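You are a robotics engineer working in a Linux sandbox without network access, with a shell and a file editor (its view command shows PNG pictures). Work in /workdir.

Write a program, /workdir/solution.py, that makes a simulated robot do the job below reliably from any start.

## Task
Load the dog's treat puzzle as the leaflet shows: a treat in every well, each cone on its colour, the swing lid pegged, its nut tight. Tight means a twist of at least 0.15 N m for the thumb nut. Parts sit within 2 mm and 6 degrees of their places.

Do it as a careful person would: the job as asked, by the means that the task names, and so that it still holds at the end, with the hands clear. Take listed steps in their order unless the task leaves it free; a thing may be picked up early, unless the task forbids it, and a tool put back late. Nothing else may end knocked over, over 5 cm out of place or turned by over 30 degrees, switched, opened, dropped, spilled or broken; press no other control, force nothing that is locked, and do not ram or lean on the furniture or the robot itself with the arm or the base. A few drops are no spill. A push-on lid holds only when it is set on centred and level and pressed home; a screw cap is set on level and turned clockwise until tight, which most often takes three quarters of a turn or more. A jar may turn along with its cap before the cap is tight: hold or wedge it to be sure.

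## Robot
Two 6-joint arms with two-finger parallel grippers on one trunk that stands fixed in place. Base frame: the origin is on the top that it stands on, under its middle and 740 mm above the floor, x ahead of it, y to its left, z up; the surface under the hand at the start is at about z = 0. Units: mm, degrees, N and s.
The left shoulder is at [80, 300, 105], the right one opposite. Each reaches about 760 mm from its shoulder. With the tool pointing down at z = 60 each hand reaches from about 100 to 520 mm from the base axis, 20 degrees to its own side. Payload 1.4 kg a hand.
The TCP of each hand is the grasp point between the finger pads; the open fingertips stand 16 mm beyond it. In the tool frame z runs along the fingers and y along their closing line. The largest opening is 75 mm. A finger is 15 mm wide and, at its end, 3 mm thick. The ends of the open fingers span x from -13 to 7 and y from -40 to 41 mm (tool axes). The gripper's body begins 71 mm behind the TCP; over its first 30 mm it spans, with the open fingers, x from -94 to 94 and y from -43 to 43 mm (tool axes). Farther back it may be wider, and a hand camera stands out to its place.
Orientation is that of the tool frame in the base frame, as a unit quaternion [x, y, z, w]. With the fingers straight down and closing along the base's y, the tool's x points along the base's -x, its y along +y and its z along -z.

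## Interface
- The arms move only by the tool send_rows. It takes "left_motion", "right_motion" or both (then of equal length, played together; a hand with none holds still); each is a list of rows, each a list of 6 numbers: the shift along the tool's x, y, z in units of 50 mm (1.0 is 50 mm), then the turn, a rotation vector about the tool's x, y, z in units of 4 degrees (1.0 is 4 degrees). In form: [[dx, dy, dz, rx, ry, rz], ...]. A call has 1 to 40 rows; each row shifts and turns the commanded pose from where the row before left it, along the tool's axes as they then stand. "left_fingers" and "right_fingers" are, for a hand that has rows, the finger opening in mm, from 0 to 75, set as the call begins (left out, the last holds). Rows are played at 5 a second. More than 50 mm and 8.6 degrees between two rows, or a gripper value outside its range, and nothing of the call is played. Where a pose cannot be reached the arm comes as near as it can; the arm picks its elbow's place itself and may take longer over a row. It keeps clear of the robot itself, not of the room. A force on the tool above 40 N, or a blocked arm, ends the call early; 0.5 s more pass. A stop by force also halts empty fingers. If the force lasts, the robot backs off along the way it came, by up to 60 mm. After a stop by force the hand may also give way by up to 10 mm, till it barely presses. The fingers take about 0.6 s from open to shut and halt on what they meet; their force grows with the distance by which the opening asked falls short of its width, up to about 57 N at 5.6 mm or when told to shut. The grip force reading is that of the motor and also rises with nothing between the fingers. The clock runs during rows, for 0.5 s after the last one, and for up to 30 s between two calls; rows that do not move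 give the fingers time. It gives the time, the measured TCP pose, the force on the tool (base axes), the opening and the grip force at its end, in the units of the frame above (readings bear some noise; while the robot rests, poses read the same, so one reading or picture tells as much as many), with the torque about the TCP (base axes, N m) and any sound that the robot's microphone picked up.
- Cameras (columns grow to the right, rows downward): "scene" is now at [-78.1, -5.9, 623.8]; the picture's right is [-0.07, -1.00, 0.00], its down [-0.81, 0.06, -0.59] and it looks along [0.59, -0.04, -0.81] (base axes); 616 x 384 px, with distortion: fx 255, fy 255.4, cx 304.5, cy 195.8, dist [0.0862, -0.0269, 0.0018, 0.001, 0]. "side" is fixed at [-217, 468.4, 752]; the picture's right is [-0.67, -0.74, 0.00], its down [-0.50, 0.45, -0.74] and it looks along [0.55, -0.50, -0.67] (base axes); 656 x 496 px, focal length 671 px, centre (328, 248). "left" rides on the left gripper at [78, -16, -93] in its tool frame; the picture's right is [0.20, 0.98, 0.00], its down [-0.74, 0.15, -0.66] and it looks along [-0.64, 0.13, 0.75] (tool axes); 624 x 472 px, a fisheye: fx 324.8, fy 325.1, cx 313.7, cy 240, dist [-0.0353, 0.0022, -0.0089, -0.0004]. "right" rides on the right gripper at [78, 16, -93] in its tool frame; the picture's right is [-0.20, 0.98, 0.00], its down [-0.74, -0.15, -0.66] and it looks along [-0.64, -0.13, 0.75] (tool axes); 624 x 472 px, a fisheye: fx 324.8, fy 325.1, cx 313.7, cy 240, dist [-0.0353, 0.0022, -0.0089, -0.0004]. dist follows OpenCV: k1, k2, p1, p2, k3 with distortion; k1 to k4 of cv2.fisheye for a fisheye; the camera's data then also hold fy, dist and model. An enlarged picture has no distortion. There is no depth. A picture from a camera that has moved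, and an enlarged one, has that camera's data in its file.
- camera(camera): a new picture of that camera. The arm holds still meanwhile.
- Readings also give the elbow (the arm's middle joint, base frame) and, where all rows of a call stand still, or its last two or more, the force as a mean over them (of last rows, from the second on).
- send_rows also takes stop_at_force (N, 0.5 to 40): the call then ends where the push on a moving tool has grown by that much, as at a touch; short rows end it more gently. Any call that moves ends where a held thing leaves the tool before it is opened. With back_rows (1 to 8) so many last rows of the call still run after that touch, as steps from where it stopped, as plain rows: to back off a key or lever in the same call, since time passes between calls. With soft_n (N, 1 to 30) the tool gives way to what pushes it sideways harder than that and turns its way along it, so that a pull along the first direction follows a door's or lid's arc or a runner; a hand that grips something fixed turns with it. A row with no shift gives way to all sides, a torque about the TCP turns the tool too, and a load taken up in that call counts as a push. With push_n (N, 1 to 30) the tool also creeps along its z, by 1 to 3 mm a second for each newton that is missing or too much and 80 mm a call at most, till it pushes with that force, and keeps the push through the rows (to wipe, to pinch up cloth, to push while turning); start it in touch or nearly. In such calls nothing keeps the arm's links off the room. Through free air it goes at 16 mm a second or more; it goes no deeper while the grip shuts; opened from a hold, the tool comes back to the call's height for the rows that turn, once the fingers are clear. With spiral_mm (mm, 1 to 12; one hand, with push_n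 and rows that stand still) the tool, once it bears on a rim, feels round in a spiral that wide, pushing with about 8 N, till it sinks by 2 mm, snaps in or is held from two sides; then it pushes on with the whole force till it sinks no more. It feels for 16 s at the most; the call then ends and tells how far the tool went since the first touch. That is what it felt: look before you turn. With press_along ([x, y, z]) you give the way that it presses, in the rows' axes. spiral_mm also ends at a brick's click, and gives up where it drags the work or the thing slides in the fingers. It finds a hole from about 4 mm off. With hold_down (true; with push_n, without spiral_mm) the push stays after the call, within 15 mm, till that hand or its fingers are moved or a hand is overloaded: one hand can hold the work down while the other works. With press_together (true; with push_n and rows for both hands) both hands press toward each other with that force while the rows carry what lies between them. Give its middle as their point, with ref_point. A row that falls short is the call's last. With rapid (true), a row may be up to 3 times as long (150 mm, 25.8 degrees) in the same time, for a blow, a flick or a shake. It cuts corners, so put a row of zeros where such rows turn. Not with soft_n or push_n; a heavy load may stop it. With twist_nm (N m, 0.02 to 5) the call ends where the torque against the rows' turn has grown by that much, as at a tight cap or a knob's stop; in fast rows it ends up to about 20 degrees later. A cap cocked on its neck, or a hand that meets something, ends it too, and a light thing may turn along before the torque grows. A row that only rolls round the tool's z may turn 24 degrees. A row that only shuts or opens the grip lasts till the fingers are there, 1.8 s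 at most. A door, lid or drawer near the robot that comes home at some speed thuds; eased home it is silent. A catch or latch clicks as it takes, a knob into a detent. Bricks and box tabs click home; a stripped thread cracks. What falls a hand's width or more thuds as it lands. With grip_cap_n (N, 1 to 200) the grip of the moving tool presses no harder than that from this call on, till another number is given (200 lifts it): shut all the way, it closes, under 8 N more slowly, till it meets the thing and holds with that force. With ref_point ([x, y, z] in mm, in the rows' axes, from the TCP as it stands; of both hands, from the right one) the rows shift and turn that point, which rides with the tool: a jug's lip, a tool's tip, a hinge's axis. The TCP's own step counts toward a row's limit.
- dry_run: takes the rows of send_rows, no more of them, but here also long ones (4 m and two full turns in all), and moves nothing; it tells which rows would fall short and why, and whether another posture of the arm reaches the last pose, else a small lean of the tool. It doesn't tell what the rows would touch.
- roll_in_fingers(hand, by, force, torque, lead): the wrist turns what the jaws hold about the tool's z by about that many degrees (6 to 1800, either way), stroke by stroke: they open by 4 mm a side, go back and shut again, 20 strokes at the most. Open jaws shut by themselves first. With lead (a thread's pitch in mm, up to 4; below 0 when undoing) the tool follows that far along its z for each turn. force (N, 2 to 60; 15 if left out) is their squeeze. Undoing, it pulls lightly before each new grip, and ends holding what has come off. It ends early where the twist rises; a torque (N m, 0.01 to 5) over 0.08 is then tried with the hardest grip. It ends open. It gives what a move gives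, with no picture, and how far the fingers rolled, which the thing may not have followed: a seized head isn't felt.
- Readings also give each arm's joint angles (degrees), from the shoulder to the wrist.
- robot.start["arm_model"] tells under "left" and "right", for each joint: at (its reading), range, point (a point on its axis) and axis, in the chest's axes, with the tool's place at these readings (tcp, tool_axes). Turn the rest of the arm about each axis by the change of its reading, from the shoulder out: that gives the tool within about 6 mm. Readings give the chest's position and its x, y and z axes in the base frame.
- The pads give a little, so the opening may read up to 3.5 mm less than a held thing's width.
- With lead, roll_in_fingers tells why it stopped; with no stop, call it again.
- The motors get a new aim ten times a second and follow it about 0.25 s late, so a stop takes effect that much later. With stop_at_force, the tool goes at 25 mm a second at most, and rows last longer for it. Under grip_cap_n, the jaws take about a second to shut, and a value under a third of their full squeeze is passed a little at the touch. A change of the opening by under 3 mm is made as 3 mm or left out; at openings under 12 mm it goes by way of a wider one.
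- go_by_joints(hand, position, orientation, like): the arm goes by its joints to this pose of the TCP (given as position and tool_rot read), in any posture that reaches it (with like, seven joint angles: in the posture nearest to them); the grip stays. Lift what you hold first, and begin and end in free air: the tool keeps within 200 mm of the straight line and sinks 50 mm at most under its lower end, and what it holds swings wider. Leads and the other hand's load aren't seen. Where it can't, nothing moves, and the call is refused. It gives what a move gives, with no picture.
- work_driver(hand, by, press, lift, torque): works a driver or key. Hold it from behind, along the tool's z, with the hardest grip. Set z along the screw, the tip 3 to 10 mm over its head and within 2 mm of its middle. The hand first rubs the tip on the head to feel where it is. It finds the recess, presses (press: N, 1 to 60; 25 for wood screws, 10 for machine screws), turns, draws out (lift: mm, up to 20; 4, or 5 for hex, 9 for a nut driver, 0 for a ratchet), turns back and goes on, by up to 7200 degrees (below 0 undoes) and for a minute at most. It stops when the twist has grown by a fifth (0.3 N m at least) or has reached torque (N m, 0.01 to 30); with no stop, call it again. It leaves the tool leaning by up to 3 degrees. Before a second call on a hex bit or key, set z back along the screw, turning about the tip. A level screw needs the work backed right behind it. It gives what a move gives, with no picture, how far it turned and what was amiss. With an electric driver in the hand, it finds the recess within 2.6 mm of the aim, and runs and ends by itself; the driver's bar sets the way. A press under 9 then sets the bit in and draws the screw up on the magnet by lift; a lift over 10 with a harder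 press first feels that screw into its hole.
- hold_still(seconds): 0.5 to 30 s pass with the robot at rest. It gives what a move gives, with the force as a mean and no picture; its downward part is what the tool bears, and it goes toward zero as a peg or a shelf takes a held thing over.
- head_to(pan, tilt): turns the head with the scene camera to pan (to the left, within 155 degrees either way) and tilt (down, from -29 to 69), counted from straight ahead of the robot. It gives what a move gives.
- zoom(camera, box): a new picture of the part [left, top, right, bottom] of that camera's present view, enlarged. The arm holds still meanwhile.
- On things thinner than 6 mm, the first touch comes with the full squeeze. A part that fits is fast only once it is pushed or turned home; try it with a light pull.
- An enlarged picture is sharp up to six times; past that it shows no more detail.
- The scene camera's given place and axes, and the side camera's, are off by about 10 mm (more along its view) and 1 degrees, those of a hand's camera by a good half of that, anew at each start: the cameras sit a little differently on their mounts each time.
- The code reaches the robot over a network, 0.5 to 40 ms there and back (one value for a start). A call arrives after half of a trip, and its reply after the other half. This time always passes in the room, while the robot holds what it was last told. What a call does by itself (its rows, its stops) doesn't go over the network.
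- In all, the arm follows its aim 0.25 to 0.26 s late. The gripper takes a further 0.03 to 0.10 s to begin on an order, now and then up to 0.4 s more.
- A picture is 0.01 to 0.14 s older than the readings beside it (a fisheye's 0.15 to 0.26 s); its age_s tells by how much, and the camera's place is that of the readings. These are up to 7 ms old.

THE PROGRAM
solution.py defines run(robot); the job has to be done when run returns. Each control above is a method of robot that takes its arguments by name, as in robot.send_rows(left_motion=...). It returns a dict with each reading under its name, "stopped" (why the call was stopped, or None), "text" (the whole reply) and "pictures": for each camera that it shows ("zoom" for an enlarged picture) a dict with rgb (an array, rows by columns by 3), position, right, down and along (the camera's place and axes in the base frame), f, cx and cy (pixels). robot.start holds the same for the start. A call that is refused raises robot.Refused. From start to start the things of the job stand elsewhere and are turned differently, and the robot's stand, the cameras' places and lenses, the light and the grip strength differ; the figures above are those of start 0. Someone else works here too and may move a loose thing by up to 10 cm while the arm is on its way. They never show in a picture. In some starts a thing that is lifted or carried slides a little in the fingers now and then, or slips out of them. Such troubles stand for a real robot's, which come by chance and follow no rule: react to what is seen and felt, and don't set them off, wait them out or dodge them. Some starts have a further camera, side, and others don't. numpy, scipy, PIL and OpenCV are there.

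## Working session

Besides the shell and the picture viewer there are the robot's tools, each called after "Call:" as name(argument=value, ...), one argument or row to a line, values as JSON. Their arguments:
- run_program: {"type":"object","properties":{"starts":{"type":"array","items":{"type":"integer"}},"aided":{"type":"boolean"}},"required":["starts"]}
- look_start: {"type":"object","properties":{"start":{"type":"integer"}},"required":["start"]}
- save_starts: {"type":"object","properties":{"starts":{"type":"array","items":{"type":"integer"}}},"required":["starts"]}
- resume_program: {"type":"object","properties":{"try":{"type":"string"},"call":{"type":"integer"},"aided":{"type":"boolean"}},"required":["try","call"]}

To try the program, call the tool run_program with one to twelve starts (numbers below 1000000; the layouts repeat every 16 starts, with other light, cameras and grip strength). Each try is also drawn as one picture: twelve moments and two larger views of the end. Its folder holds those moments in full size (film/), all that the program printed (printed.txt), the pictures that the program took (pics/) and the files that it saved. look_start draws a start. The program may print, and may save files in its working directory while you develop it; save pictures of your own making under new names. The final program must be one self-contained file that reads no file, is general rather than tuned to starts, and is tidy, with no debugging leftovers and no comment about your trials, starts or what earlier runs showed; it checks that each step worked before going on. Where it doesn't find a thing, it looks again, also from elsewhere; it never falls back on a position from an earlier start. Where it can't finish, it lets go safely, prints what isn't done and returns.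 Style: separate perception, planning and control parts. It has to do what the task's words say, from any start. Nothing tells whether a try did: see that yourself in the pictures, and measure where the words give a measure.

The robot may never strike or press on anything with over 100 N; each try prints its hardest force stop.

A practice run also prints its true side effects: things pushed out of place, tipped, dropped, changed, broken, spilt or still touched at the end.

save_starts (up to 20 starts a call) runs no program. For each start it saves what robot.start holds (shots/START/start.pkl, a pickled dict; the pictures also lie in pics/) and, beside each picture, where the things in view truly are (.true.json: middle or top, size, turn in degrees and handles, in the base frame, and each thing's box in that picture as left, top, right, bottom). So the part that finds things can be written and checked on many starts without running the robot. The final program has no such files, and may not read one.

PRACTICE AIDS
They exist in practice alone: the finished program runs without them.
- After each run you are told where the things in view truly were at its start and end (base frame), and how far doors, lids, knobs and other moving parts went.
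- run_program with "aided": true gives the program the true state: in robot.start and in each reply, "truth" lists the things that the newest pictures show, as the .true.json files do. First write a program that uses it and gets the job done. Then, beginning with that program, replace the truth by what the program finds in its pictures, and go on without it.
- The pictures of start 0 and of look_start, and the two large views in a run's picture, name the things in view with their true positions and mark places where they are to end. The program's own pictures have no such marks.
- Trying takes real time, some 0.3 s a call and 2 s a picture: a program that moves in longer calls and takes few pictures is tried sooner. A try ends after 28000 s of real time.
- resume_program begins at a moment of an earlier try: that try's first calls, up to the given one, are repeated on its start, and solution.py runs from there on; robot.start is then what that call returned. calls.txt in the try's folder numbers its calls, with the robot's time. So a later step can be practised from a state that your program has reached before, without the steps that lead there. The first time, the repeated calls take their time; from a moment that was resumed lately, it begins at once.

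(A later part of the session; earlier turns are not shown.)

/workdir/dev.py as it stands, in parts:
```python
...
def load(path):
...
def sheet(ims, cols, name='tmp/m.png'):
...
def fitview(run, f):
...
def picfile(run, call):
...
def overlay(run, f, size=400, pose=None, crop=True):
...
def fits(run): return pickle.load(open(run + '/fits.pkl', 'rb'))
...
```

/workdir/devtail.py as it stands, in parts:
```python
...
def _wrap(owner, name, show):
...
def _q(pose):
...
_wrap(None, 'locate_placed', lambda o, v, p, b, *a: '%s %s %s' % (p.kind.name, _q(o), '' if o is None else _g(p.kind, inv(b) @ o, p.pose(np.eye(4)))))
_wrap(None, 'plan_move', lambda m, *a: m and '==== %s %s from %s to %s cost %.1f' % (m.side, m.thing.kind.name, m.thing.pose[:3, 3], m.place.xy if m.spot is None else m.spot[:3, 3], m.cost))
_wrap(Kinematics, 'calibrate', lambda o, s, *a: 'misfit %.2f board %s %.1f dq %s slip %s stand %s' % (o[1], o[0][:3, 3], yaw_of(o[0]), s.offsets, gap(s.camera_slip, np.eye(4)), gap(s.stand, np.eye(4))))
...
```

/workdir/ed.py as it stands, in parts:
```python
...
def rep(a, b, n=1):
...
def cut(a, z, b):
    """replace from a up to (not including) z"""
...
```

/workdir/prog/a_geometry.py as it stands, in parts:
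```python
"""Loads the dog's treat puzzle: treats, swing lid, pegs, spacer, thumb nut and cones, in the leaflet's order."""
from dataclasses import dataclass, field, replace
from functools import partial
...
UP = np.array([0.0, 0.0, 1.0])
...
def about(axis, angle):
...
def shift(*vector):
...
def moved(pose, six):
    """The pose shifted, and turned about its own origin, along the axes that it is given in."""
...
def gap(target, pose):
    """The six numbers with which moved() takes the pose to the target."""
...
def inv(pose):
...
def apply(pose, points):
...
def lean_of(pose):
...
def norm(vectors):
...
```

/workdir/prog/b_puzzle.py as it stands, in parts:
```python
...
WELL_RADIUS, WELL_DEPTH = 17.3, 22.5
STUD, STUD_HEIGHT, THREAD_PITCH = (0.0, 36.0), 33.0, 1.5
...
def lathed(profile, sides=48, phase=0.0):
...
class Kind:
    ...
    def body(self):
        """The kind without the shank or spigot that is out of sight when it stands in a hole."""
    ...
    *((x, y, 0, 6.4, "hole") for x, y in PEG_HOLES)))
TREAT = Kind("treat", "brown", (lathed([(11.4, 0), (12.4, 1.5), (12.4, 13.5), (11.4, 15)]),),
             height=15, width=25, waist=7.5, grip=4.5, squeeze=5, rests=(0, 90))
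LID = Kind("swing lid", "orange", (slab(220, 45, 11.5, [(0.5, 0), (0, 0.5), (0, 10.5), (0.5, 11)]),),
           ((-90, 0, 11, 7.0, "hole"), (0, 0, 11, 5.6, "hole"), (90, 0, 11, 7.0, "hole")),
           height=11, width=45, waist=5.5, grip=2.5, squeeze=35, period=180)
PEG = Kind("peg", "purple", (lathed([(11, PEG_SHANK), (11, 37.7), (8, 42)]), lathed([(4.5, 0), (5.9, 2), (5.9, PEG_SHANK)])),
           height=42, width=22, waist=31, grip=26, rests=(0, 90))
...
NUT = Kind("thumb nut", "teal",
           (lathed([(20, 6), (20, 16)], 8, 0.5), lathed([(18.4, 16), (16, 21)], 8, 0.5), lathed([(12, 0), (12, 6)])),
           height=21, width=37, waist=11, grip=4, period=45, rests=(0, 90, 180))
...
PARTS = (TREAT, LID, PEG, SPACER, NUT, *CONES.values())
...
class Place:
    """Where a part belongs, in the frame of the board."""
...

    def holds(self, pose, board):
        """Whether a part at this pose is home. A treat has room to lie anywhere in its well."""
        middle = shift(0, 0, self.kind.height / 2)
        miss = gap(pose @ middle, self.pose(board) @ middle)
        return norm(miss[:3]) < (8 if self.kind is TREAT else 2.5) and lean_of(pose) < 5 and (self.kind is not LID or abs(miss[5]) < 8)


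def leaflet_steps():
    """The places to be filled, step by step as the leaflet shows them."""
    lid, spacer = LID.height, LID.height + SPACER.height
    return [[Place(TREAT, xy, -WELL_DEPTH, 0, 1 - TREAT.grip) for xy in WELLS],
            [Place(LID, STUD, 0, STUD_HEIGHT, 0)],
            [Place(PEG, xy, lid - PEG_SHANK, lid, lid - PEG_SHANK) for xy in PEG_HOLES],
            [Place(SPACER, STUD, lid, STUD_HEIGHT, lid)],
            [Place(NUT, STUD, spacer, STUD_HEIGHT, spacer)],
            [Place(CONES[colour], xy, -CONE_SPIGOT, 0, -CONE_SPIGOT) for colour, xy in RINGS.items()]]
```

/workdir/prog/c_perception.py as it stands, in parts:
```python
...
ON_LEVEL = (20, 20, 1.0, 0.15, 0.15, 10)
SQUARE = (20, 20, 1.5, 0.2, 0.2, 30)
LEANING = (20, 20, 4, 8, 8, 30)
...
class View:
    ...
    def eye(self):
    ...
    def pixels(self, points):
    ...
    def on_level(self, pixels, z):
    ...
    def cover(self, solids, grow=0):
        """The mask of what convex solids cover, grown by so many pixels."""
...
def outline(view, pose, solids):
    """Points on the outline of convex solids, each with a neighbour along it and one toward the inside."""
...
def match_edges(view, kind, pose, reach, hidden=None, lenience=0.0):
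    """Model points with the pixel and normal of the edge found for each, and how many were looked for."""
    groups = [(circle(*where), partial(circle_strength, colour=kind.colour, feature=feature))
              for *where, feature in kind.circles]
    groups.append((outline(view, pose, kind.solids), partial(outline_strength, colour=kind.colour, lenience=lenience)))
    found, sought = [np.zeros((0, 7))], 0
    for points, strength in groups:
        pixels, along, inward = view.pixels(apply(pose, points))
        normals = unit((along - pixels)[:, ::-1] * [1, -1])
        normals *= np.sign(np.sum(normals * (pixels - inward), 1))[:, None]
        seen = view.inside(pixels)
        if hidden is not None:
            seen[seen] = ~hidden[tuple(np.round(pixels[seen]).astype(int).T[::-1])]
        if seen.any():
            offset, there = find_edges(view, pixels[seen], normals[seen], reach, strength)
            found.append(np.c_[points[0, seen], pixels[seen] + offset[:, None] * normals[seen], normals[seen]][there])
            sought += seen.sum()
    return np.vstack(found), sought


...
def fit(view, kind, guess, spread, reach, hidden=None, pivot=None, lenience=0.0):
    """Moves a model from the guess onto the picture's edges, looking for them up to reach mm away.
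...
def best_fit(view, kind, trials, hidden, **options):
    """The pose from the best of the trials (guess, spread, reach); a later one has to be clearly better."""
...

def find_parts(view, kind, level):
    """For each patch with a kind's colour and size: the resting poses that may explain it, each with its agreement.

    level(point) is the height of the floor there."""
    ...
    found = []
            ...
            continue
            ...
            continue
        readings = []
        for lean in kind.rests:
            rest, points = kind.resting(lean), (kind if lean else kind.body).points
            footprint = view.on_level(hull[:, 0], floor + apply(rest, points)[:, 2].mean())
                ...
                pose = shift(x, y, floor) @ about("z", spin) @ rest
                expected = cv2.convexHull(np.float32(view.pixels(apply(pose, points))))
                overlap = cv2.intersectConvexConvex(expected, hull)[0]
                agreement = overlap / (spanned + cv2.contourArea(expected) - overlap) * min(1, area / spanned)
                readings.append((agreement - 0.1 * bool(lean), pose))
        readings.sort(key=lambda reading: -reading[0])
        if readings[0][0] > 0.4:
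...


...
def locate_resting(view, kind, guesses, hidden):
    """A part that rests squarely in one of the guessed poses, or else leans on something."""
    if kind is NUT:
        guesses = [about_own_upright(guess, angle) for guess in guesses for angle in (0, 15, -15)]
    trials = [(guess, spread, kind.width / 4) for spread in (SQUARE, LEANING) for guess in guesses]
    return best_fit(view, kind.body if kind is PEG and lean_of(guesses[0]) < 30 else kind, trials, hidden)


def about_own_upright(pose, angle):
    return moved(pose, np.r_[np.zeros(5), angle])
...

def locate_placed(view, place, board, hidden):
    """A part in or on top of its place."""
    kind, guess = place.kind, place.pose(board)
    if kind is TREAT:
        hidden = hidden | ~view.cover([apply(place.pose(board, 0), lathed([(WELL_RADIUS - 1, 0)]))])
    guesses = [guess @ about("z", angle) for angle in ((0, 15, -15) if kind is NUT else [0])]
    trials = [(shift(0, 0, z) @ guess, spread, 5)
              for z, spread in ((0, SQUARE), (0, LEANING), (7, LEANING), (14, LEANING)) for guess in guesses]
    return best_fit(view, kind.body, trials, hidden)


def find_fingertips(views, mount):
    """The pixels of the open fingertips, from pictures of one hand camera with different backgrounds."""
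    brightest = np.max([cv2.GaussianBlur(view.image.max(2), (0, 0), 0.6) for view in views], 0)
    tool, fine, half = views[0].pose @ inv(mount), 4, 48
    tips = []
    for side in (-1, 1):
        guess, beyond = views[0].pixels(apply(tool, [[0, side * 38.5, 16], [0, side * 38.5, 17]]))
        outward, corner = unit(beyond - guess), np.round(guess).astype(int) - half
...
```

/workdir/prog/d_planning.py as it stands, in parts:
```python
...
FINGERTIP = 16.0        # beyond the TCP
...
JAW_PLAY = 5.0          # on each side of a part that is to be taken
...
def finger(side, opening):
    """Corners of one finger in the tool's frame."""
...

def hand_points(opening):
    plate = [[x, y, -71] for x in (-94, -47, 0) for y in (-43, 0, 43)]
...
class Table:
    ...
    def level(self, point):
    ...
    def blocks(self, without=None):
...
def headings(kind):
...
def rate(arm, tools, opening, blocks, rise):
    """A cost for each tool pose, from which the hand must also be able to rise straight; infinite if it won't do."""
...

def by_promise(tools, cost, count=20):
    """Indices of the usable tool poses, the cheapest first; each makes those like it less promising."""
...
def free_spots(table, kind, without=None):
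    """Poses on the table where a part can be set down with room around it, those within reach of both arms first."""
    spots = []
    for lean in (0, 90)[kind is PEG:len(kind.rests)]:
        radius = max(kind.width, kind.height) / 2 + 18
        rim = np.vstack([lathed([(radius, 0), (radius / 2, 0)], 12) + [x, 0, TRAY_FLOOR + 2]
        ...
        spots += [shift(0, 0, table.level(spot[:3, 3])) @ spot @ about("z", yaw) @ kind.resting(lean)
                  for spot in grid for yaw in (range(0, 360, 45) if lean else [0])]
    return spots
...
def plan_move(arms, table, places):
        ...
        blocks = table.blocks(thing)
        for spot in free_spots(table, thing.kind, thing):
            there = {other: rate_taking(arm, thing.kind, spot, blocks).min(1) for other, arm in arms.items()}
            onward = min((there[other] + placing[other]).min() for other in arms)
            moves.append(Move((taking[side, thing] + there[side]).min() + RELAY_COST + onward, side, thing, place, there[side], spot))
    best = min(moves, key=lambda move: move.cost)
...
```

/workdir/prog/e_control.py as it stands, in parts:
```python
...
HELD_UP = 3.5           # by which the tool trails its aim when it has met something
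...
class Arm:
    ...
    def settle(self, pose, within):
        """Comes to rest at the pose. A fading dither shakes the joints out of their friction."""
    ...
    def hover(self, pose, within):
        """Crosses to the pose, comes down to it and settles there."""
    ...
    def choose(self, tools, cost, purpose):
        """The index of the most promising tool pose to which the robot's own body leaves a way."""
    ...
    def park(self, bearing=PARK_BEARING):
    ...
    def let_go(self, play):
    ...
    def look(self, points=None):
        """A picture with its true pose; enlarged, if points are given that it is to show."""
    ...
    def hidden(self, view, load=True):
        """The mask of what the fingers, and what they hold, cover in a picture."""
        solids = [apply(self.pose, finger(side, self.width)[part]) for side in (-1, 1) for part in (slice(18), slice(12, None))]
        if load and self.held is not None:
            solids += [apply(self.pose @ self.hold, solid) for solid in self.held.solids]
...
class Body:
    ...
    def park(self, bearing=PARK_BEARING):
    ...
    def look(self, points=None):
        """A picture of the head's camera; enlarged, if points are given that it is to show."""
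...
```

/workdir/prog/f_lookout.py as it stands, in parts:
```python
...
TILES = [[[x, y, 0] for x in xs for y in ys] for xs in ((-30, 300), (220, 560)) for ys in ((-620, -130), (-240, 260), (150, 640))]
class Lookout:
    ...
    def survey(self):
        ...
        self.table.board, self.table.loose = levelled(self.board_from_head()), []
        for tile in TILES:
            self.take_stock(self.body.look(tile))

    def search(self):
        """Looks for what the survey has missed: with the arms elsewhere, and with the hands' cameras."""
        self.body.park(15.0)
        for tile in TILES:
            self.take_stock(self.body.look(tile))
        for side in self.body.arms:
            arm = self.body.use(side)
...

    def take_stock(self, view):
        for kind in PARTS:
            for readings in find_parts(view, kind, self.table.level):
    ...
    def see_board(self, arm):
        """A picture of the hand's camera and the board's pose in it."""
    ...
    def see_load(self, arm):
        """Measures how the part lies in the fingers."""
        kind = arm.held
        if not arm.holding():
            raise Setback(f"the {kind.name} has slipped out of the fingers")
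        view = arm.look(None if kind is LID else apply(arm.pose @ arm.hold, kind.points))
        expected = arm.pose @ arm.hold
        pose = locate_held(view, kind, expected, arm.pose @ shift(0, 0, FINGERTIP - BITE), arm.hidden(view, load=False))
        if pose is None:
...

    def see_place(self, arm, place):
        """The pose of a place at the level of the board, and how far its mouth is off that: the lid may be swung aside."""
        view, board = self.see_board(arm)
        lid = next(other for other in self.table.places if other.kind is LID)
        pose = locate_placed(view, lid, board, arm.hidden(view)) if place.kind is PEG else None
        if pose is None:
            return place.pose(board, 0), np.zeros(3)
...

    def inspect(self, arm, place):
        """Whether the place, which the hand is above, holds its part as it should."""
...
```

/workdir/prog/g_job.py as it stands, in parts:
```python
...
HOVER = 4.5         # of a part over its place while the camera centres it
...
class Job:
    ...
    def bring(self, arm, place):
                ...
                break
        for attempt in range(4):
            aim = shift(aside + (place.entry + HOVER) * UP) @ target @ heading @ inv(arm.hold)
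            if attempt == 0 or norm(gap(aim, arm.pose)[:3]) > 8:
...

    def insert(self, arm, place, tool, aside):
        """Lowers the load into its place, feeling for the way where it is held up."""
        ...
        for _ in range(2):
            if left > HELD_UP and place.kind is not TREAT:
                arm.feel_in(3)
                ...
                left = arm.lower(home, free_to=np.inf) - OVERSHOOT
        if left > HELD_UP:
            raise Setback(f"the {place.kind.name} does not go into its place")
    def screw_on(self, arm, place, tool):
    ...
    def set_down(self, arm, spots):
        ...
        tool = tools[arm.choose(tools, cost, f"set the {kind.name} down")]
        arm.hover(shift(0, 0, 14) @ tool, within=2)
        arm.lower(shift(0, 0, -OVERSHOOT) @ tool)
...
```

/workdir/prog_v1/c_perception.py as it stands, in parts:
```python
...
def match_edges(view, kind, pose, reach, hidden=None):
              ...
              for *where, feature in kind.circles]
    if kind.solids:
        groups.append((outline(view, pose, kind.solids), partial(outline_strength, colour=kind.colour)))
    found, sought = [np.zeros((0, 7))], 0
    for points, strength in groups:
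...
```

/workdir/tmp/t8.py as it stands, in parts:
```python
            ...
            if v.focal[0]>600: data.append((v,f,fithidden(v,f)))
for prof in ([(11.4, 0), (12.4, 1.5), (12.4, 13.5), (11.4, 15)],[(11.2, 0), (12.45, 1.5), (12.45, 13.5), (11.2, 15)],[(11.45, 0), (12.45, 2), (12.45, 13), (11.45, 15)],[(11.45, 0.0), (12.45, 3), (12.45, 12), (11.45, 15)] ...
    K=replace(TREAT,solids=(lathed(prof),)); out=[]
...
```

```bash
cd /workdir && python3 - <<'E'
s=open('tmp/t8.py').read()
a=s.index("for prof in"); b=s.index("\n",a)
s=s[:a]+"for prof in [[(r,0),(R,c),(R,15-c),(r,15)] for r,R,c in ((11.2,12.45,2),(11.1,12.45,2),(11.2,12.45,2.25),(11.2,12.45,1.8),(11.0,12.45,2.25),(11.2,12.5,2))]:"+s[b:]
open('tmp/t8.py','w').write(s)
E
PYTHONPATH=.:$PYTHONPATH python3 tmp/t8.py
```

```text
[(11.2, 0), (12.45, 2), (12.45, 13), (11.2, 15)] [0.83 0.1  0.72] [0.57 0.36 0.19]
[(11.1, 0), (12.45, 2), (12.45, 13), (11.1, 15)] [0.92 0.18 0.72] [0.55 0.35 0.21]
[(11.2, 0), (12.45, 2.25), (12.45, 12.75), (11.2, 15)] [1.24 0.31 0.83] [0.58 0.37 0.2 ]
[(11.2, 0), (12.45, 1.8), (12.45, 13.2), (11.2, 15)] [ 0.49 -0.08  0.83] [0.59 0.33 0.17]
[(11.0, 0), (12.45, 2.25), (12.45, 12.75), (11.0, 15)] [1.5  0.56 0.8 ] [0.55 0.35 0.18]
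[(11.2, 0), (12.5, 2), (12.5, 13), (11.2, 15)] [0.42 0.28 0.74] [0.55 0.4  0.22]
```

```bash
cd /workdir && grep -E "survey|search|SETBACK|calibrate|get_bear|swing lid" runs/015_start10/trace.txt | cut -c1-700 | head -24; grep -E "survey|search|get_bear" runs/015_start0/trace.txt runs/015_start5/trace.txt | cut -c1-700; ls runs/015_start10/pics | sed -n 30,50p | tr '\n' ' '
```

```text
[29 60s] calibrate misfit 0.70 board [279.8  43.   32. ] -172.8 dq [ 0.   0.6 -1.1 -0.8 -1.5  1.3] slip [ 4.  -0.6  3.1 -0.1 -0.  -0.1] stand [ 0.   0.  -7.4  0.1 -0.9  0. ]
[51 114s] calibrate misfit 0.82 board [267.5  45.6  32. ] -173.0 dq [-0.3  1.1  0.1  2.   0.6 -5. ] slip [-0.3 -0.1  0.3  0.2  0.5  0.1] stand [ 0.1 -0.  -9.6 -0.4 -1.8  0. ]
[75 166s] calibrate misfit 0.81 board [280.1  42.8  32. ] -172.6 dq [-0.   0.5 -0.8 -1.2 -1.6  1.6] slip [ 4.   0.   2.4  0.  -0.1 -0.1] stand [ 0.   0.  -7.5  0.1 -0.9  0. ]
[97 220s] calibrate misfit 0.69 board [267.7  45.1  32. ] -173.1 dq [-0.3  1.2  0.3  1.9  0.6 -5.3] slip [-0.1 -0.8  0.8  0.2  0.3  0.2] stand [ 0.1 -0.  -7.7 -0.3 -1.8  0. ]
[101 228s] get_bearings board [273.9  43.9] -172.8 trays [[357.5, -210.0], [352.5, 377.5]] leaflet [522.5  77.5] err [ 3.5 13.4 10.2  1.3 -0.3 -1.4]
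[109 228s] survey thumb nut(117,-125|0.0) treat(268,389|0.0) treat(263,485|0.0) treat(185,400|0.0) peg(309,-224|0.3) peg(303,-286|0.3) spacer(357,-130|0.0) treat(489,410|0.0) treat(309,465|0.0) red cone(448,477|0.0|L179) yellow cone(344,284|0.0|L180) green cone(430,271|0.0|L179)
[306 512s] search thumb nut(117,-125|0.0) spacer(357,-130|0.0) red cone(448,477|0.0|L179) yellow cone(344,284|0.0|L180) green cone(430,271|0.0|L179) swing lid(418,-222|0.0) peg(327,-261|1.4|L89) spacer(255,719|0.4) spacer(298,685|4.2) spacer(160,826|3.4) peg(306,-288|0.0) peg(311,-227|0.0)
[306 512s] plan_move ==== right swing lid from [ 417.7 -221.5    4. ] to (0.0, 36.0) cost 1.5
[309 519s] locate_resting swing lid q=0.90/253/1 [ 1.2  5.4 -0.2  0.   0.   0.2] at [ 418.9 -216.1    3.8] lean 0
[314 525s] locate_resting swing lid q=0.91/236/1 [-0.  -0.2  0.2 -0.2  0.  -0.2] at [ 418.9 -216.4    4. ] lean 0
[323 537s] locate_held swing lid q=0.85/188/7 [ 0.3  0.4 -0.6 -0.1 -0.1  0.1]
[329 546s] locate_held swing lid q=0.89/199/7 [ 0.1 -0.  -0.  -0.2  0.1  0.1]
[343 570s] locate_placed swing lid q=0.93/238/1 [-0.4  0.7 -0.4  0.  -0.1 -0.1]
[363 595s] locate_placed swing lid q=0.72/217/4 [ -5.2  -3.4 -10.    5.3   3.7  -1.1]
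[363 595s] SETBACK the right arm has no way to bring the peg to its place
[363 595s] SETBACK the right arm has no way to bring the peg to its place
[363 595s] SETBACK the right arm has no way to bring the peg to its place
[364 595s] SETBACK the right arm has no way to set the peg down
[365 595s] SETBACK the right arm has no way to set the peg down
[366 595s] SETBACK the right arm has no way to set the peg down
[367 595s] SETBACK the right arm has no way to set the peg down
[368 595s] SETBACK the right arm has no way to set the peg down
[369 595s] SETBACK the right arm has no way to set the peg down
[370 595s] SETBACK the right arm has no way to set the peg down
runs/015_start0/trace.txt:[52 118s] get_bearings board [363.2 -61.8] 74.7 trays [[330.0, -360.0], [347.5, 242.5]] leaflet [500.  -67.5] err [-10.3 -18.4  -3.7  -0.8   0.5  -0.2]
runs/015_start0/trace.txt:[60 118s] survey peg(283,-375|0.7) thumb nut(257,-275|0.0) treat(249,191|0.0) treat(167,90|0.0) treat(267,318|0.0) thumb nut(86,495|3.7|L89) swing lid(393,-370|0.0) peg(277,-436|0.6) spacer(332,-282|0.0) treat(338,158|0.0) green cone(435,265|0.0|L89) treat(345,327|0.0) red cone(403,328|0.0|L89) yellow cone(358,261|0.0|L180)
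runs/015_start5/trace.txt:[52 112s] get_bearings board [277.4 -54.4] -175.2 trays [[347.5, 232.5], [337.5, -347.5]] leaflet [505.  -72.5] err [-7.3 -6.4 16.3 -0.6  0.1  0.1]
runs/015_start5/trace.txt:[60 112s] survey thumb nut(272,-243|0.0|L89) treat(199,86|0.0) treat(104,100|0.0) thumb nut(134,679|4.1|L89) thumb nut(94,490|3.0|L89) swing lid(398,-354|0.0) peg(289,-364|0.5) peg(285,-426|0.6) spacer(331,-269|0.0) treat(346,212|0.0) treat(312,132|0.0) yellow cone(440,253|0.0|L180) green cone(390,125|0.0|L180) treat(419,344|0.2) red cone(362,332|0.0|L179)
043_right.png 047_right.json 047_right.png 051_right.json 051_right.png 055_right.json 055_right.png 059_right.json 059_right.png 063_right.json 063_right.png 067_right.json 067_right.png 070_scene.json 070_scene.png 071_zoom.json 071_zoom.png 075_left.json 075_left.png 079_left.json 079_left.png 
```

```bash
cd /workdir && cat > tmp/s2.py <<'E'
exec(open('dev.py').read())
ims=[]
for a in sys.argv[1:]:
    run,c,kind,*n=a.split(':'); run='runs/'+run; G=[f for f in fits(run) if f['call']==int(c) and f['kind']==kind.replace('_',' ')]
    f=G[int(n[0])] if n else max(G,key=lambda f:f['share']*f['edges']**.5)
    ims.append(overlay(run,f,620,crop=kind not in('board','swing_lid')))
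sheet(ims,3)
E
PYTHONPATH=.:$PYTHONPATH python3 tmp/s2.py 015_start10:363:swing_lid:0 015_start10:363:swing_lid 015_start5:283:swing_lid:0 015_start5:288:swing_lid:0 015_start5:245:swing_lid 015_start5:236:swing_lid
```

```text
(no output)
```

View /workdir/tmp/m.png

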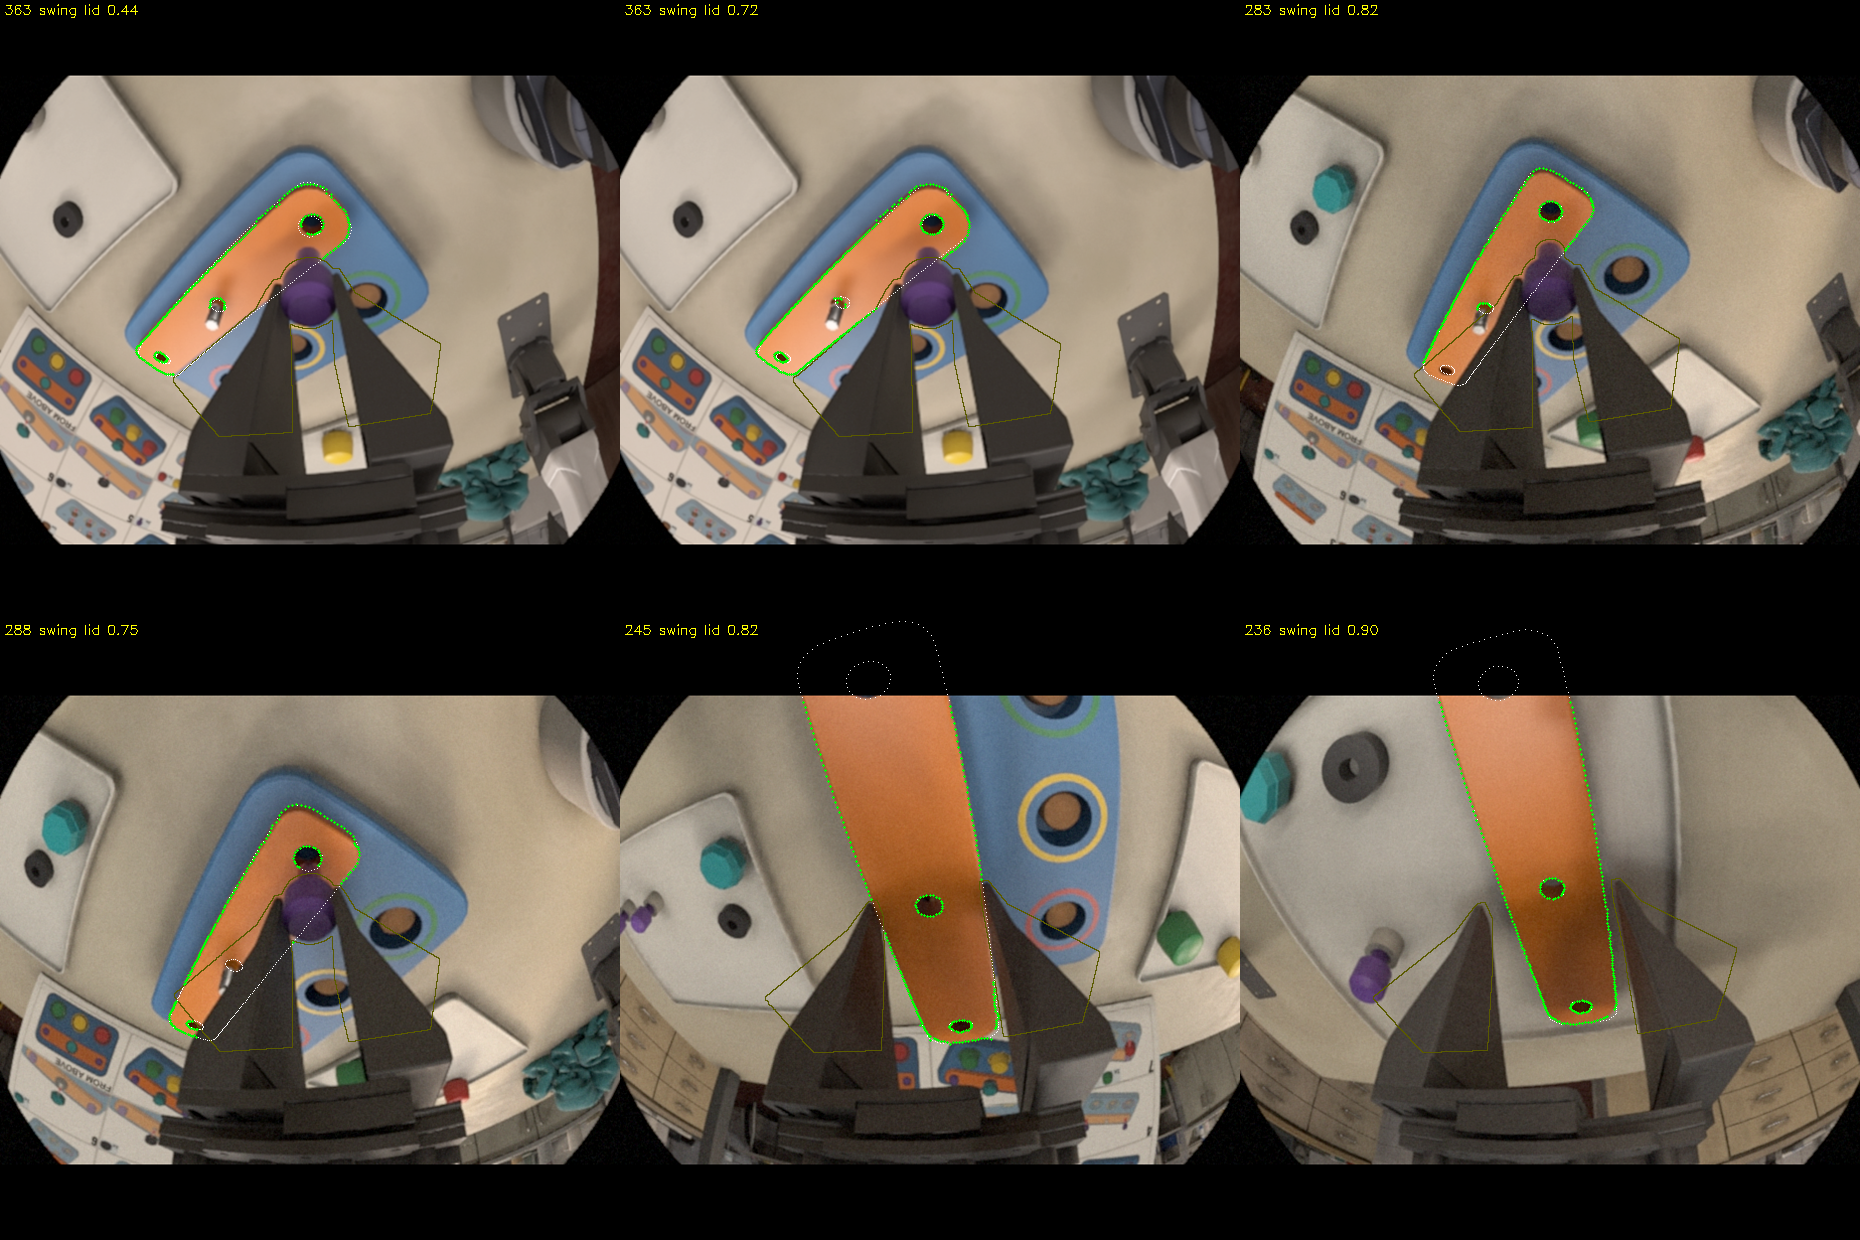

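```bash
cd /workdir && grep -E "^\[(34[0-3]|363) " runs/015_start10/trace.txt | cut -c1-150 | head; cat > tmp/s3.py <<'E'
exec(open('dev.py').read())
ims=[]
for a in sys.argv[1:]:
    run,c,kind,*n=a.split(':'); run='runs/'+run; G=[f for f in fits(run) if f['call']==int(c) and f['kind']==kind.replace('_',' ')]
    f=G[int(n[0])] if n else max(G,key=lambda f:f['share']*f['edges']**.5)
    ims.append(overlay(run,f,1500)[300:1200,300:1200])
sheet(ims,2)
E
PYTHONPATH=.:$PYTHONPATH python3 tmp/s3.py 015_start10:363:swing_lid:0 015_start10:363:board
```

```text
[343 570s] locate_board q=0.74/393/1 [-0.3 -0.   0.3 -0.   0.   0.1]
[343 570s] locate_placed swing lid q=0.93/238/1 [-0.4  0.7 -0.4  0.  -0.1 -0.1]
[343 570s] inspect True
[343 570s] plan_move ==== right peg from [ 305.7 -287.6    4. ] to (90.0, 36.0) cost 0.8
[363 595s] locate_board q=0.92/294/1 [ 0.   0.5  0.4  0.  -0.   0.1]
[363 595s] locate_placed swing lid q=0.72/217/4 [ -5.2  -3.4 -10.    5.3   3.7  -1.1]
[363 595s] SETBACK the right arm has no way to bring the peg to its place
[363 595s] SETBACK the right arm has no way to bring the peg to its place
[363 595s] SETBACK the right arm has no way to bring the peg to its place
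```

View /workdir/tmp/m.png

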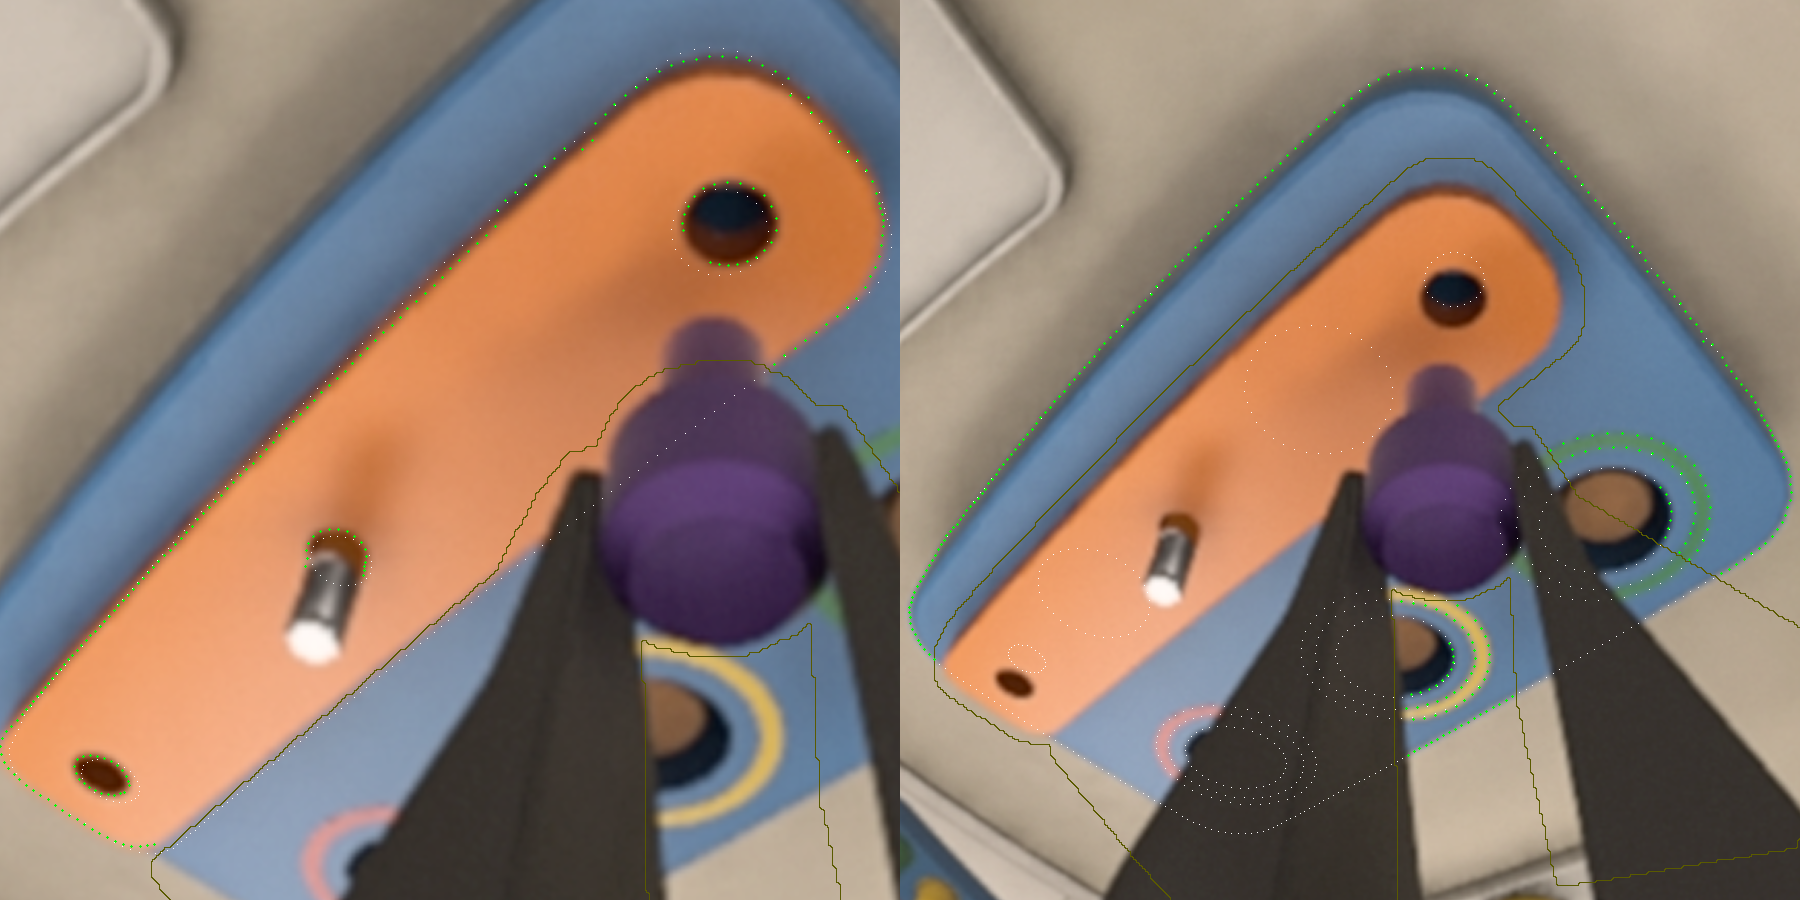

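```bash
cd /workdir && cat > tmp/t9.py <<'E'
exec(open('dev.py').read())
ims=[]
def fing(side, opening):
    sections = ((0, -4.5, 4.5, 2.5), (8, -8, 6, 4), (20, -13, 7, 7), (36, -16, 10, 16), (55, -20, 14, 27),(87,-24,20,30))
    return np.array([[x, side * (opening / 2 + y), FINGERTIP - up] for up, back, front, thick in sections
                     for x, share in ((back,1), ((back + front) / 2,0.9), (front,0.5)) for y in (0, share*thick)])
for run,c,w in (('015_start10',362,20.7),('015_start5',245,44.6),('015_start5',76,23.8)):
    run='runs/'+run; F=fits(run); f=[f for f in F if f['call']==c and f['pivot'] is not None][0]; tool=f['pivot']@shift(0,0,-10)
    g=[g for g in F if g['call']==c+1][0]; v=fitview(run,g); im=np.clip(255*(v.image/255)**.6,0,255).astype(np.uint8)
    m=np.uint8(v.cover([apply(tool,fing(s,w)[p]) for s in(-1,1) for p in (slice(18),slice(12,30),slice(24,None))],2))
    im[(m>0)&(cv2.erode(m,np.ones((3,3)))==0)]=(0,255,0); ims.append(im)
sheet(ims,3)
E
PYTHONPATH=.:$PYTHONPATH python3 tmp/t9.py
```

```text
(no output)
```

View /workdir/tmp/m.png

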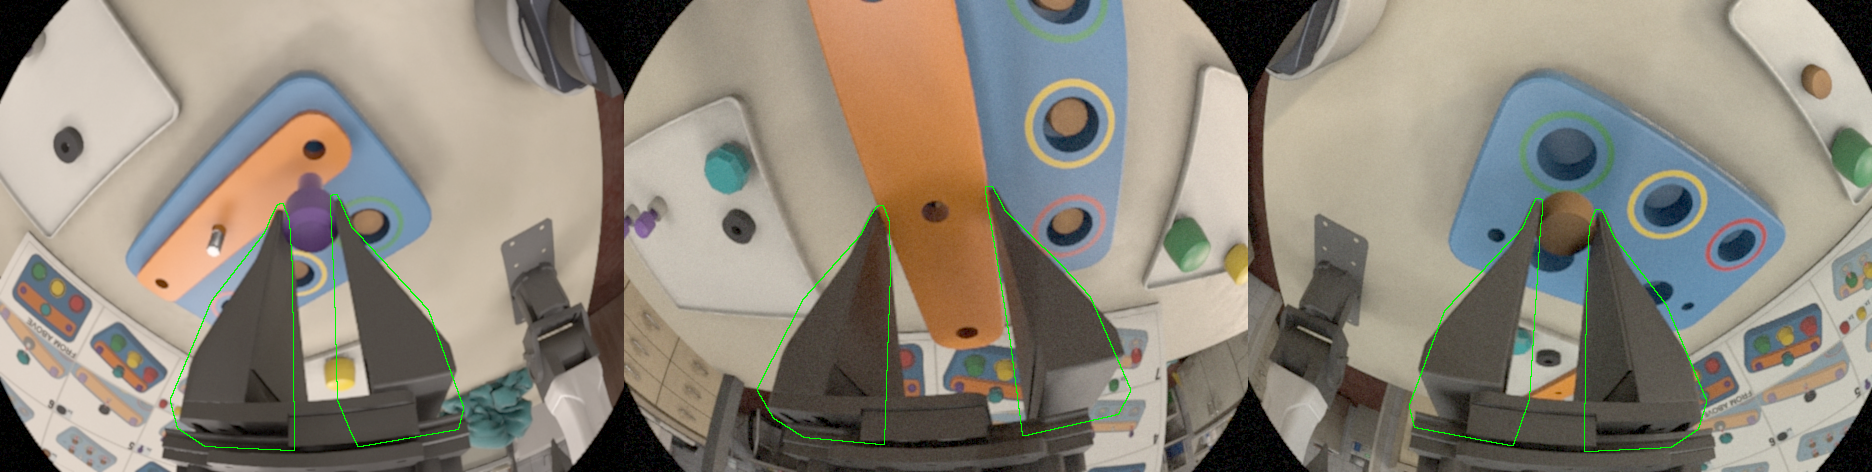

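```bash
cd /workdir && python3 - <<'E'
from ed import *
rep("lathed([(11.4, 0), (12.4, 1.5), (12.4, 13.5), (11.4, 15)])","lathed([(11.2, 0), (12.47, 2), (12.47, 13), (11.2, 15)])")
cut('''    sections = ((0, -4.5''','''def hand_points''','''    sections = ((0, -4.5, 4.5, 2.5), (8, -8, 6, 4), (20, -13, 7, 7), (36, -16, 10, 16), (55, -20, 14, 27), (87, -24, 20, 30))
    return np.array([[x, side * (opening / 2 + y), FINGERTIP - up] for up, back, front, thick in sections
                     for x, share in ((back, 1), ((back + front) / 2, 0.9), (front, 0.5)) for y in (0, share * thick)])


''')
rep('''        solids = [apply(self.pose, finger(side, self.width)[part]) for side in (-1, 1) for part in (slice(18), slice(12, None))]
''','''        solids = [apply(self.pose, finger(side, self.width)[k:k + 18]) for side in (-1, 1) for k in (0, 12, 24)]
''')
# centred agreement
cut('''                expected = cv2.convexHull(np.float32(view.pixels(apply(pose, points))))''','''                agreement =''','''                expected = cv2.convexHull(np.float32(view.pixels(apply(pose, points))))
                offset = centroid(hull) - centroid(expected)
                overlap = cv2.intersectConvexConvex(expected + offset, hull)[0]
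                pose = shift(np.subtract(*view.on_level([centroid(hull), centroid(expected)], floor + kind.waist))) @ pose
''')
rep('''def find_parts(''','''def centroid(polygon):
    moments = cv2.moments(polygon)
    return np.float32([moments["m10"], moments["m01"]]) / moments["m00"]


def find_parts(''')
cut('''def locate_placed(''','''def find_fingertips''','''def locate_placed(view, place, board, hidden):
    """A part at or near its place, taken to be as low as its seat."""
    kind, guess = place.kind, place.pose(board)
    if kind is TREAT:
        hidden = hidden | ~view.cover([apply(place.pose(board, 0), lathed([(WELL_RADIUS - 1, 0)]))])
    guesses = [guess @ about("z", angle) for angle in ((0, 15, -15) if kind is NUT else [0])]
    return best_fit(view, kind.body, [(guess, SEATED, 5) for guess in guesses], hidden)


def lid_offset(view, place, board, hidden):
    """How far the lid's hole is off a peg's place, as the lid may have swung aside."""
    guess = board @ shift(*STUD, 0)
    around = view.cover([apply(place.pose(board, LID.height), lathed([(17, 0)]))])
    result = fit(view, replace(LID, solids=()), guess, (9, 9, 0.01, 0.01, 0.01, 0.01), 9, hidden | ~around)
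    return gap(result.pose, guess)[:3] * (result.edges >= 10)


''')
rep('''    groups.append((outline(view, pose, kind.solids), partial(outline_strength, colour=kind.colour, lenience=lenience)))
''','''    if kind.solids:
        groups.append((outline(view, pose, kind.solids), partial(outline_strength, colour=kind.colour, lenience=lenience)))
''')
rep('''SQUARE = (20''','''SEATED = (20, 20, 0.1, 0.05, 0.05, 30)
SQUARE = (20''')
cut('''    def see_place(self''','''    def inspect(''','''    def see_place(self, arm, place):
        """The pose of a place at the level of the board, and how far its mouth is off that."""
        view, board = self.see_board(arm)
        return place.pose(board, 0), lid_offset(view, place, board, arm.hidden(view)) if place.kind is PEG else np.zeros(3)

''')
cut('''    def holds(self''','''def leaflet_steps''','''    def holds(self, pose, board):
        """Whether a part seen at this pose is home. A treat has room to lie anywhere in its well."""
        miss = gap(pose, self.pose(board))
        return norm(miss[:2]) < (6 if self.kind is TREAT else 2) and (self.kind is not LID or abs(miss[5]) < 5)


''')
rep("Place(TREAT, xy, -WELL_DEPTH, 0, 1 - TREAT.grip)","Place(TREAT, xy, -WELL_DEPTH, -TREAT.grip, 0)")
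rep('''        for tile in TILES:
            self.take_stock(self.body.look(tile))

    def search''','''        self.look_over_table()

    def search''')
rep('''        self.body.park(15.0)
        for tile in TILES:
            self.take_stock(self.body.look(tile))
''','''        self.body.park(15.0)
        self.look_over_table()
''')
rep('''    def take_stock(self, view):
        for kind in PARTS:''','''    def look_over_table(self):
        self.take_stock(self.body.look(), [LID])
        for tile in TILES:
            self.take_stock(self.body.look(tile))

    def take_stock(self, view, kinds=PARTS):
        for kind in kinds:''')
cut('''        for attempt in range(4):
            aim =''','''    def insert(''','''        for attempt in range(7):
            aim = shift(aside + (place.entry + HOVER) * UP) @ target @ heading @ inv(arm.hold)
            miss = gap(aim @ arm.hold, arm.pose @ arm.hold)[:3]
            if attempt and norm(miss * [1, 1, 0.2]) < 0.5 + 0.1 * attempt:
                break
            if attempt == 0 or norm(miss) > 8:
                arm.hover(aim, within=1.2)
            else:
                arm.settle(aim, within=0.8)
            self.lookout.see_load(arm)
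            target = place.pose(self.lookout.see_board(arm)[1], 0)
        return target @ heading @ inv(arm.hold), aside

''')
rep("            if left > HELD_UP and place.kind is not TREAT:","            if left > HELD_UP:")
rep('''                if kind is NUT:
                    self.screw_on(arm, place, tool)
                else:
                    self.insert(arm, place, tool, aside)
                    arm.let_go(1.5 if kind is TREAT else 3.0)
''','''                if kind is NUT:
                    self.screw_on(arm, place, tool)
                    break
                if kind is not TREAT:
                    self.insert(arm, place, tool, aside)
                arm.let_go(3.0)
''')
cut('''        kind = arm.held
        self.lookout.see_load(arm)
''','''        arm.hover(shift(0, 0, 14)''','''        kind = arm.held
        with suppress(Setback):
            self.lookout.see_load(arm)
        tools, cost = rate_setting_down(arm.model, self.table, kind, arm.hold, spots)
        tool = tools[arm.choose(tools, cost, f"set the {kind.name} down")]
''')
rep("from dataclasses import","from contextlib import suppress\nfrom dataclasses import")
rep('''def by_promise(''','''def rate_setting_down(arm, table, kind, hold, spots):
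    """Tool poses by spot and heading with their costs. If the fingers stick out below the part, it has to drop a little."""
    tools = np.array(spots)[:, None] @ headings(kind) @ inv(hold)
    floors = np.array([table.level(spot[:3, 3]) for spot in spots])[:, None]
    drop = np.maximum(floors + 1 - apply(tools, hand_points(kind.width))[..., 2].min(-1), 0)
    tools[..., 2, 3] += drop
    cost = rate(arm, tools, kind.width + 2 * JAW_PLAY, table.blocks(), 22)
    return tools, cost + drop + 0.02 * np.arange(len(spots))[:, None]


def by_promise(''')
rep("    for lean in (0, 90)[kind is PEG:len(kind.rests)]:\n","    for lean in kind.rests:\n")
rep('''        for spot in free_spots(table, thing.kind, thing):
''','''        for spot in free_spots(table, thing.kind, thing):
            if thing.kind is PEG and lean_of(spot) < 30:
                continue
''')
rep("for spot in grid for yaw in (range(0, 360, 45) if lean else [0])]","for spot in grid for yaw in (range(0, 360, 45) if lean == 90 else [0])]")
rep("_wrap(None, 'plan_move'","_wrap(None, 'lid_offset', lambda o, *a: '%s %s' % (o, _q(1)))\n_wrap(None, 'plan_move'")
E
cat > tmp/t10.py <<'E'
exec(open('dev.py').read())
for run in sys.argv[1:]:
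    run='runs/'+run; L=[l for l in open(run+'/trace.txt') if ' survey ' in l][0]; c=int(L[1:].split()[0])
    E=[l for l in open(run+'/trace.txt') if 'get_bearings' in l][0]; err=np.array(E.split('err [')[1].strip(' ]\n').split(),float)
    for k in range(c-5,c+1):
        v=load(picfile(run,k)); v.pose=moved(np.eye(4),err)@v.pose
        for K in PARTS:
            for r in find_parts(v,K,lambda p:4.):
                if r[0][0]>.6 and r[0][1][0,3]<520: print(k,K.name,r[0][1][:2,3].round(),{int(round(lean_of(p))):round(a,2) for a,p in r[::-1]})
E
PYTHONPATH=.:$PYTHONPATH python3 tmp/t10.py 015_start5 015_start10 015_start0 | sed 's/np.float[0-9]*//g'
```

```text
55 thumb nut [ 276. -246.] {90: 0.79, 180: 0.72, 0: 0.82}
56 treat [197.  85.] {90: 0.79, 0: 0.96}
56 treat [103.  99.] {90: 0.74, 0: 0.98}
56 thumb nut [ 276. -246.] {90: 0.79, 180: 0.71, 0: 0.81}
58 swing lid [ 397. -352.] {0: 0.96}
58 peg [ 291. -367.] {90: 0.51, 0: 0.81}
58 peg [ 288. -429.] {90: 0.54, 0: 0.81}
58 spacer [ 331. -269.] {90: 0.8, 0: 0.87}
58 thumb nut [ 276. -246.] {90: 0.81, 180: 0.74, 0: 0.84}
59 treat [346. 212.] {90: 0.81, 0: 0.89}
59 treat [312. 132.] {90: 0.82, 0: 0.9}
59 treat [197.  85.] {90: 0.79, 0: 0.96}
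59 yellow cone [439. 253.] {90: 0.85, 180: 0.85, 0: 0.94}
59 green cone [390. 124.] {90: 0.78, 180: 0.79, 0: 0.88}
60 treat [418. 344.] {90: 0.71, 0: 0.78}
60 treat [346. 212.] {90: 0.82, 0: 0.91}
60 red cone [361. 331.] {90: 0.85, 180: 0.85, 0: 0.96}
60 yellow cone [439. 253.] {90: 0.86, 180: 0.86, 0: 0.95}
104 thumb nut [ 114. -123.] {90: 0.75, 180: 0.69, 0: 0.79}
105 thumb nut [ 114. -122.] {90: 0.75, 180: 0.68, 0: 0.79}
106 treat [267. 389.] {90: 0.78, 0: 0.84}
106 treat [262. 485.] {90: 0.79, 0: 0.86}
106 treat [183. 397.] {90: 0.83, 0: 0.93}
107 peg [ 312. -225.] {90: 0.49, 0: 0.8}
107 peg [ 306. -287.] {90: 0.51, 0: 0.81}
107 spacer [ 357. -129.] {90: 0.75, 0: 0.82}
108 peg [ 312. -225.] {90: 0.49, 0: 0.8}
108 spacer [ 357. -129.] {90: (0.76), 0: (0.83)}
109 treat [486. 407.] {90: 0.68, 0: 0.75}
109 treat [309. 466.] {90: 0.79, 0: 0.86}
109 treat [267. 389.] {90: 0.79, 0: 0.87}
109 treat [262. 485.] {90: 0.79, 0: 0.88}
109 red cone [447. 475.] {90: 0.82, 180: 0.84, 0: 0.96}
109 yellow cone [343. 284.] {90: 0.84, 180: 0.84, 0: 0.95}
109 green cone [429. 271.] {90: 0.79, 180: 0.8, 0: 0.89}
55 peg [ 286. -377.] {90: 0.49, 0: 0.77}
55 peg [ 280. -438.] {90: 0.51, 0: 0.77}
55 thumb nut [ 254. -273.] {90: 0.76, 180: 0.7, 0: 0.8}
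56 treat [249. 191.] {90: 0.76, 0: 0.81}
56 treat [165.  89.] {90: 0.78, 0: 0.91}
57 treat [267. 318.] {90: 0.78, 0: 0.84}
57 treat [249. 191.] {90: 0.77, 0: 0.82}
58 swing lid [ 393. -368.] {0: 0.95}
58 peg [ 287. -376.] {90: 0.52, 0: 0.8}
58 peg [ 280. -438.] {90: 0.54, 0: 0.8}
58 spacer [ 332. -281.] {90: 0.74, 0: 0.81}
58 thumb nut [ 254. -273.] {90: 0.79, 180: 0.72, 0: 0.82}
59 treat [338. 158.] {90: 0.79, 0: 0.87}
59 treat [249. 191.] {90: 0.79, 0: 0.85}
59 green cone [435. 266.] {90: 0.8, 180: 0.79, 0: 0.88}
60 treat [344. 327.] {90: 0.79, 0: 0.86}
60 treat [337. 158.] {90: 0.78, 0: 0.85}
60 treat [267. 318.] {90: 0.78, 0: 0.86}
60 treat [249. 191.] {90: 0.79, 0: 0.85}
60 red cone [403. 328.] {90: 0.85, 180: 0.85, 0: 0.95}
60 yellow cone [357. 261.] {90: 0.85, 180: 0.85, 0: 0.95}
60 green cone [435. 266.] {90: 0.79, 180: 0.78, 0: 0.87}
```

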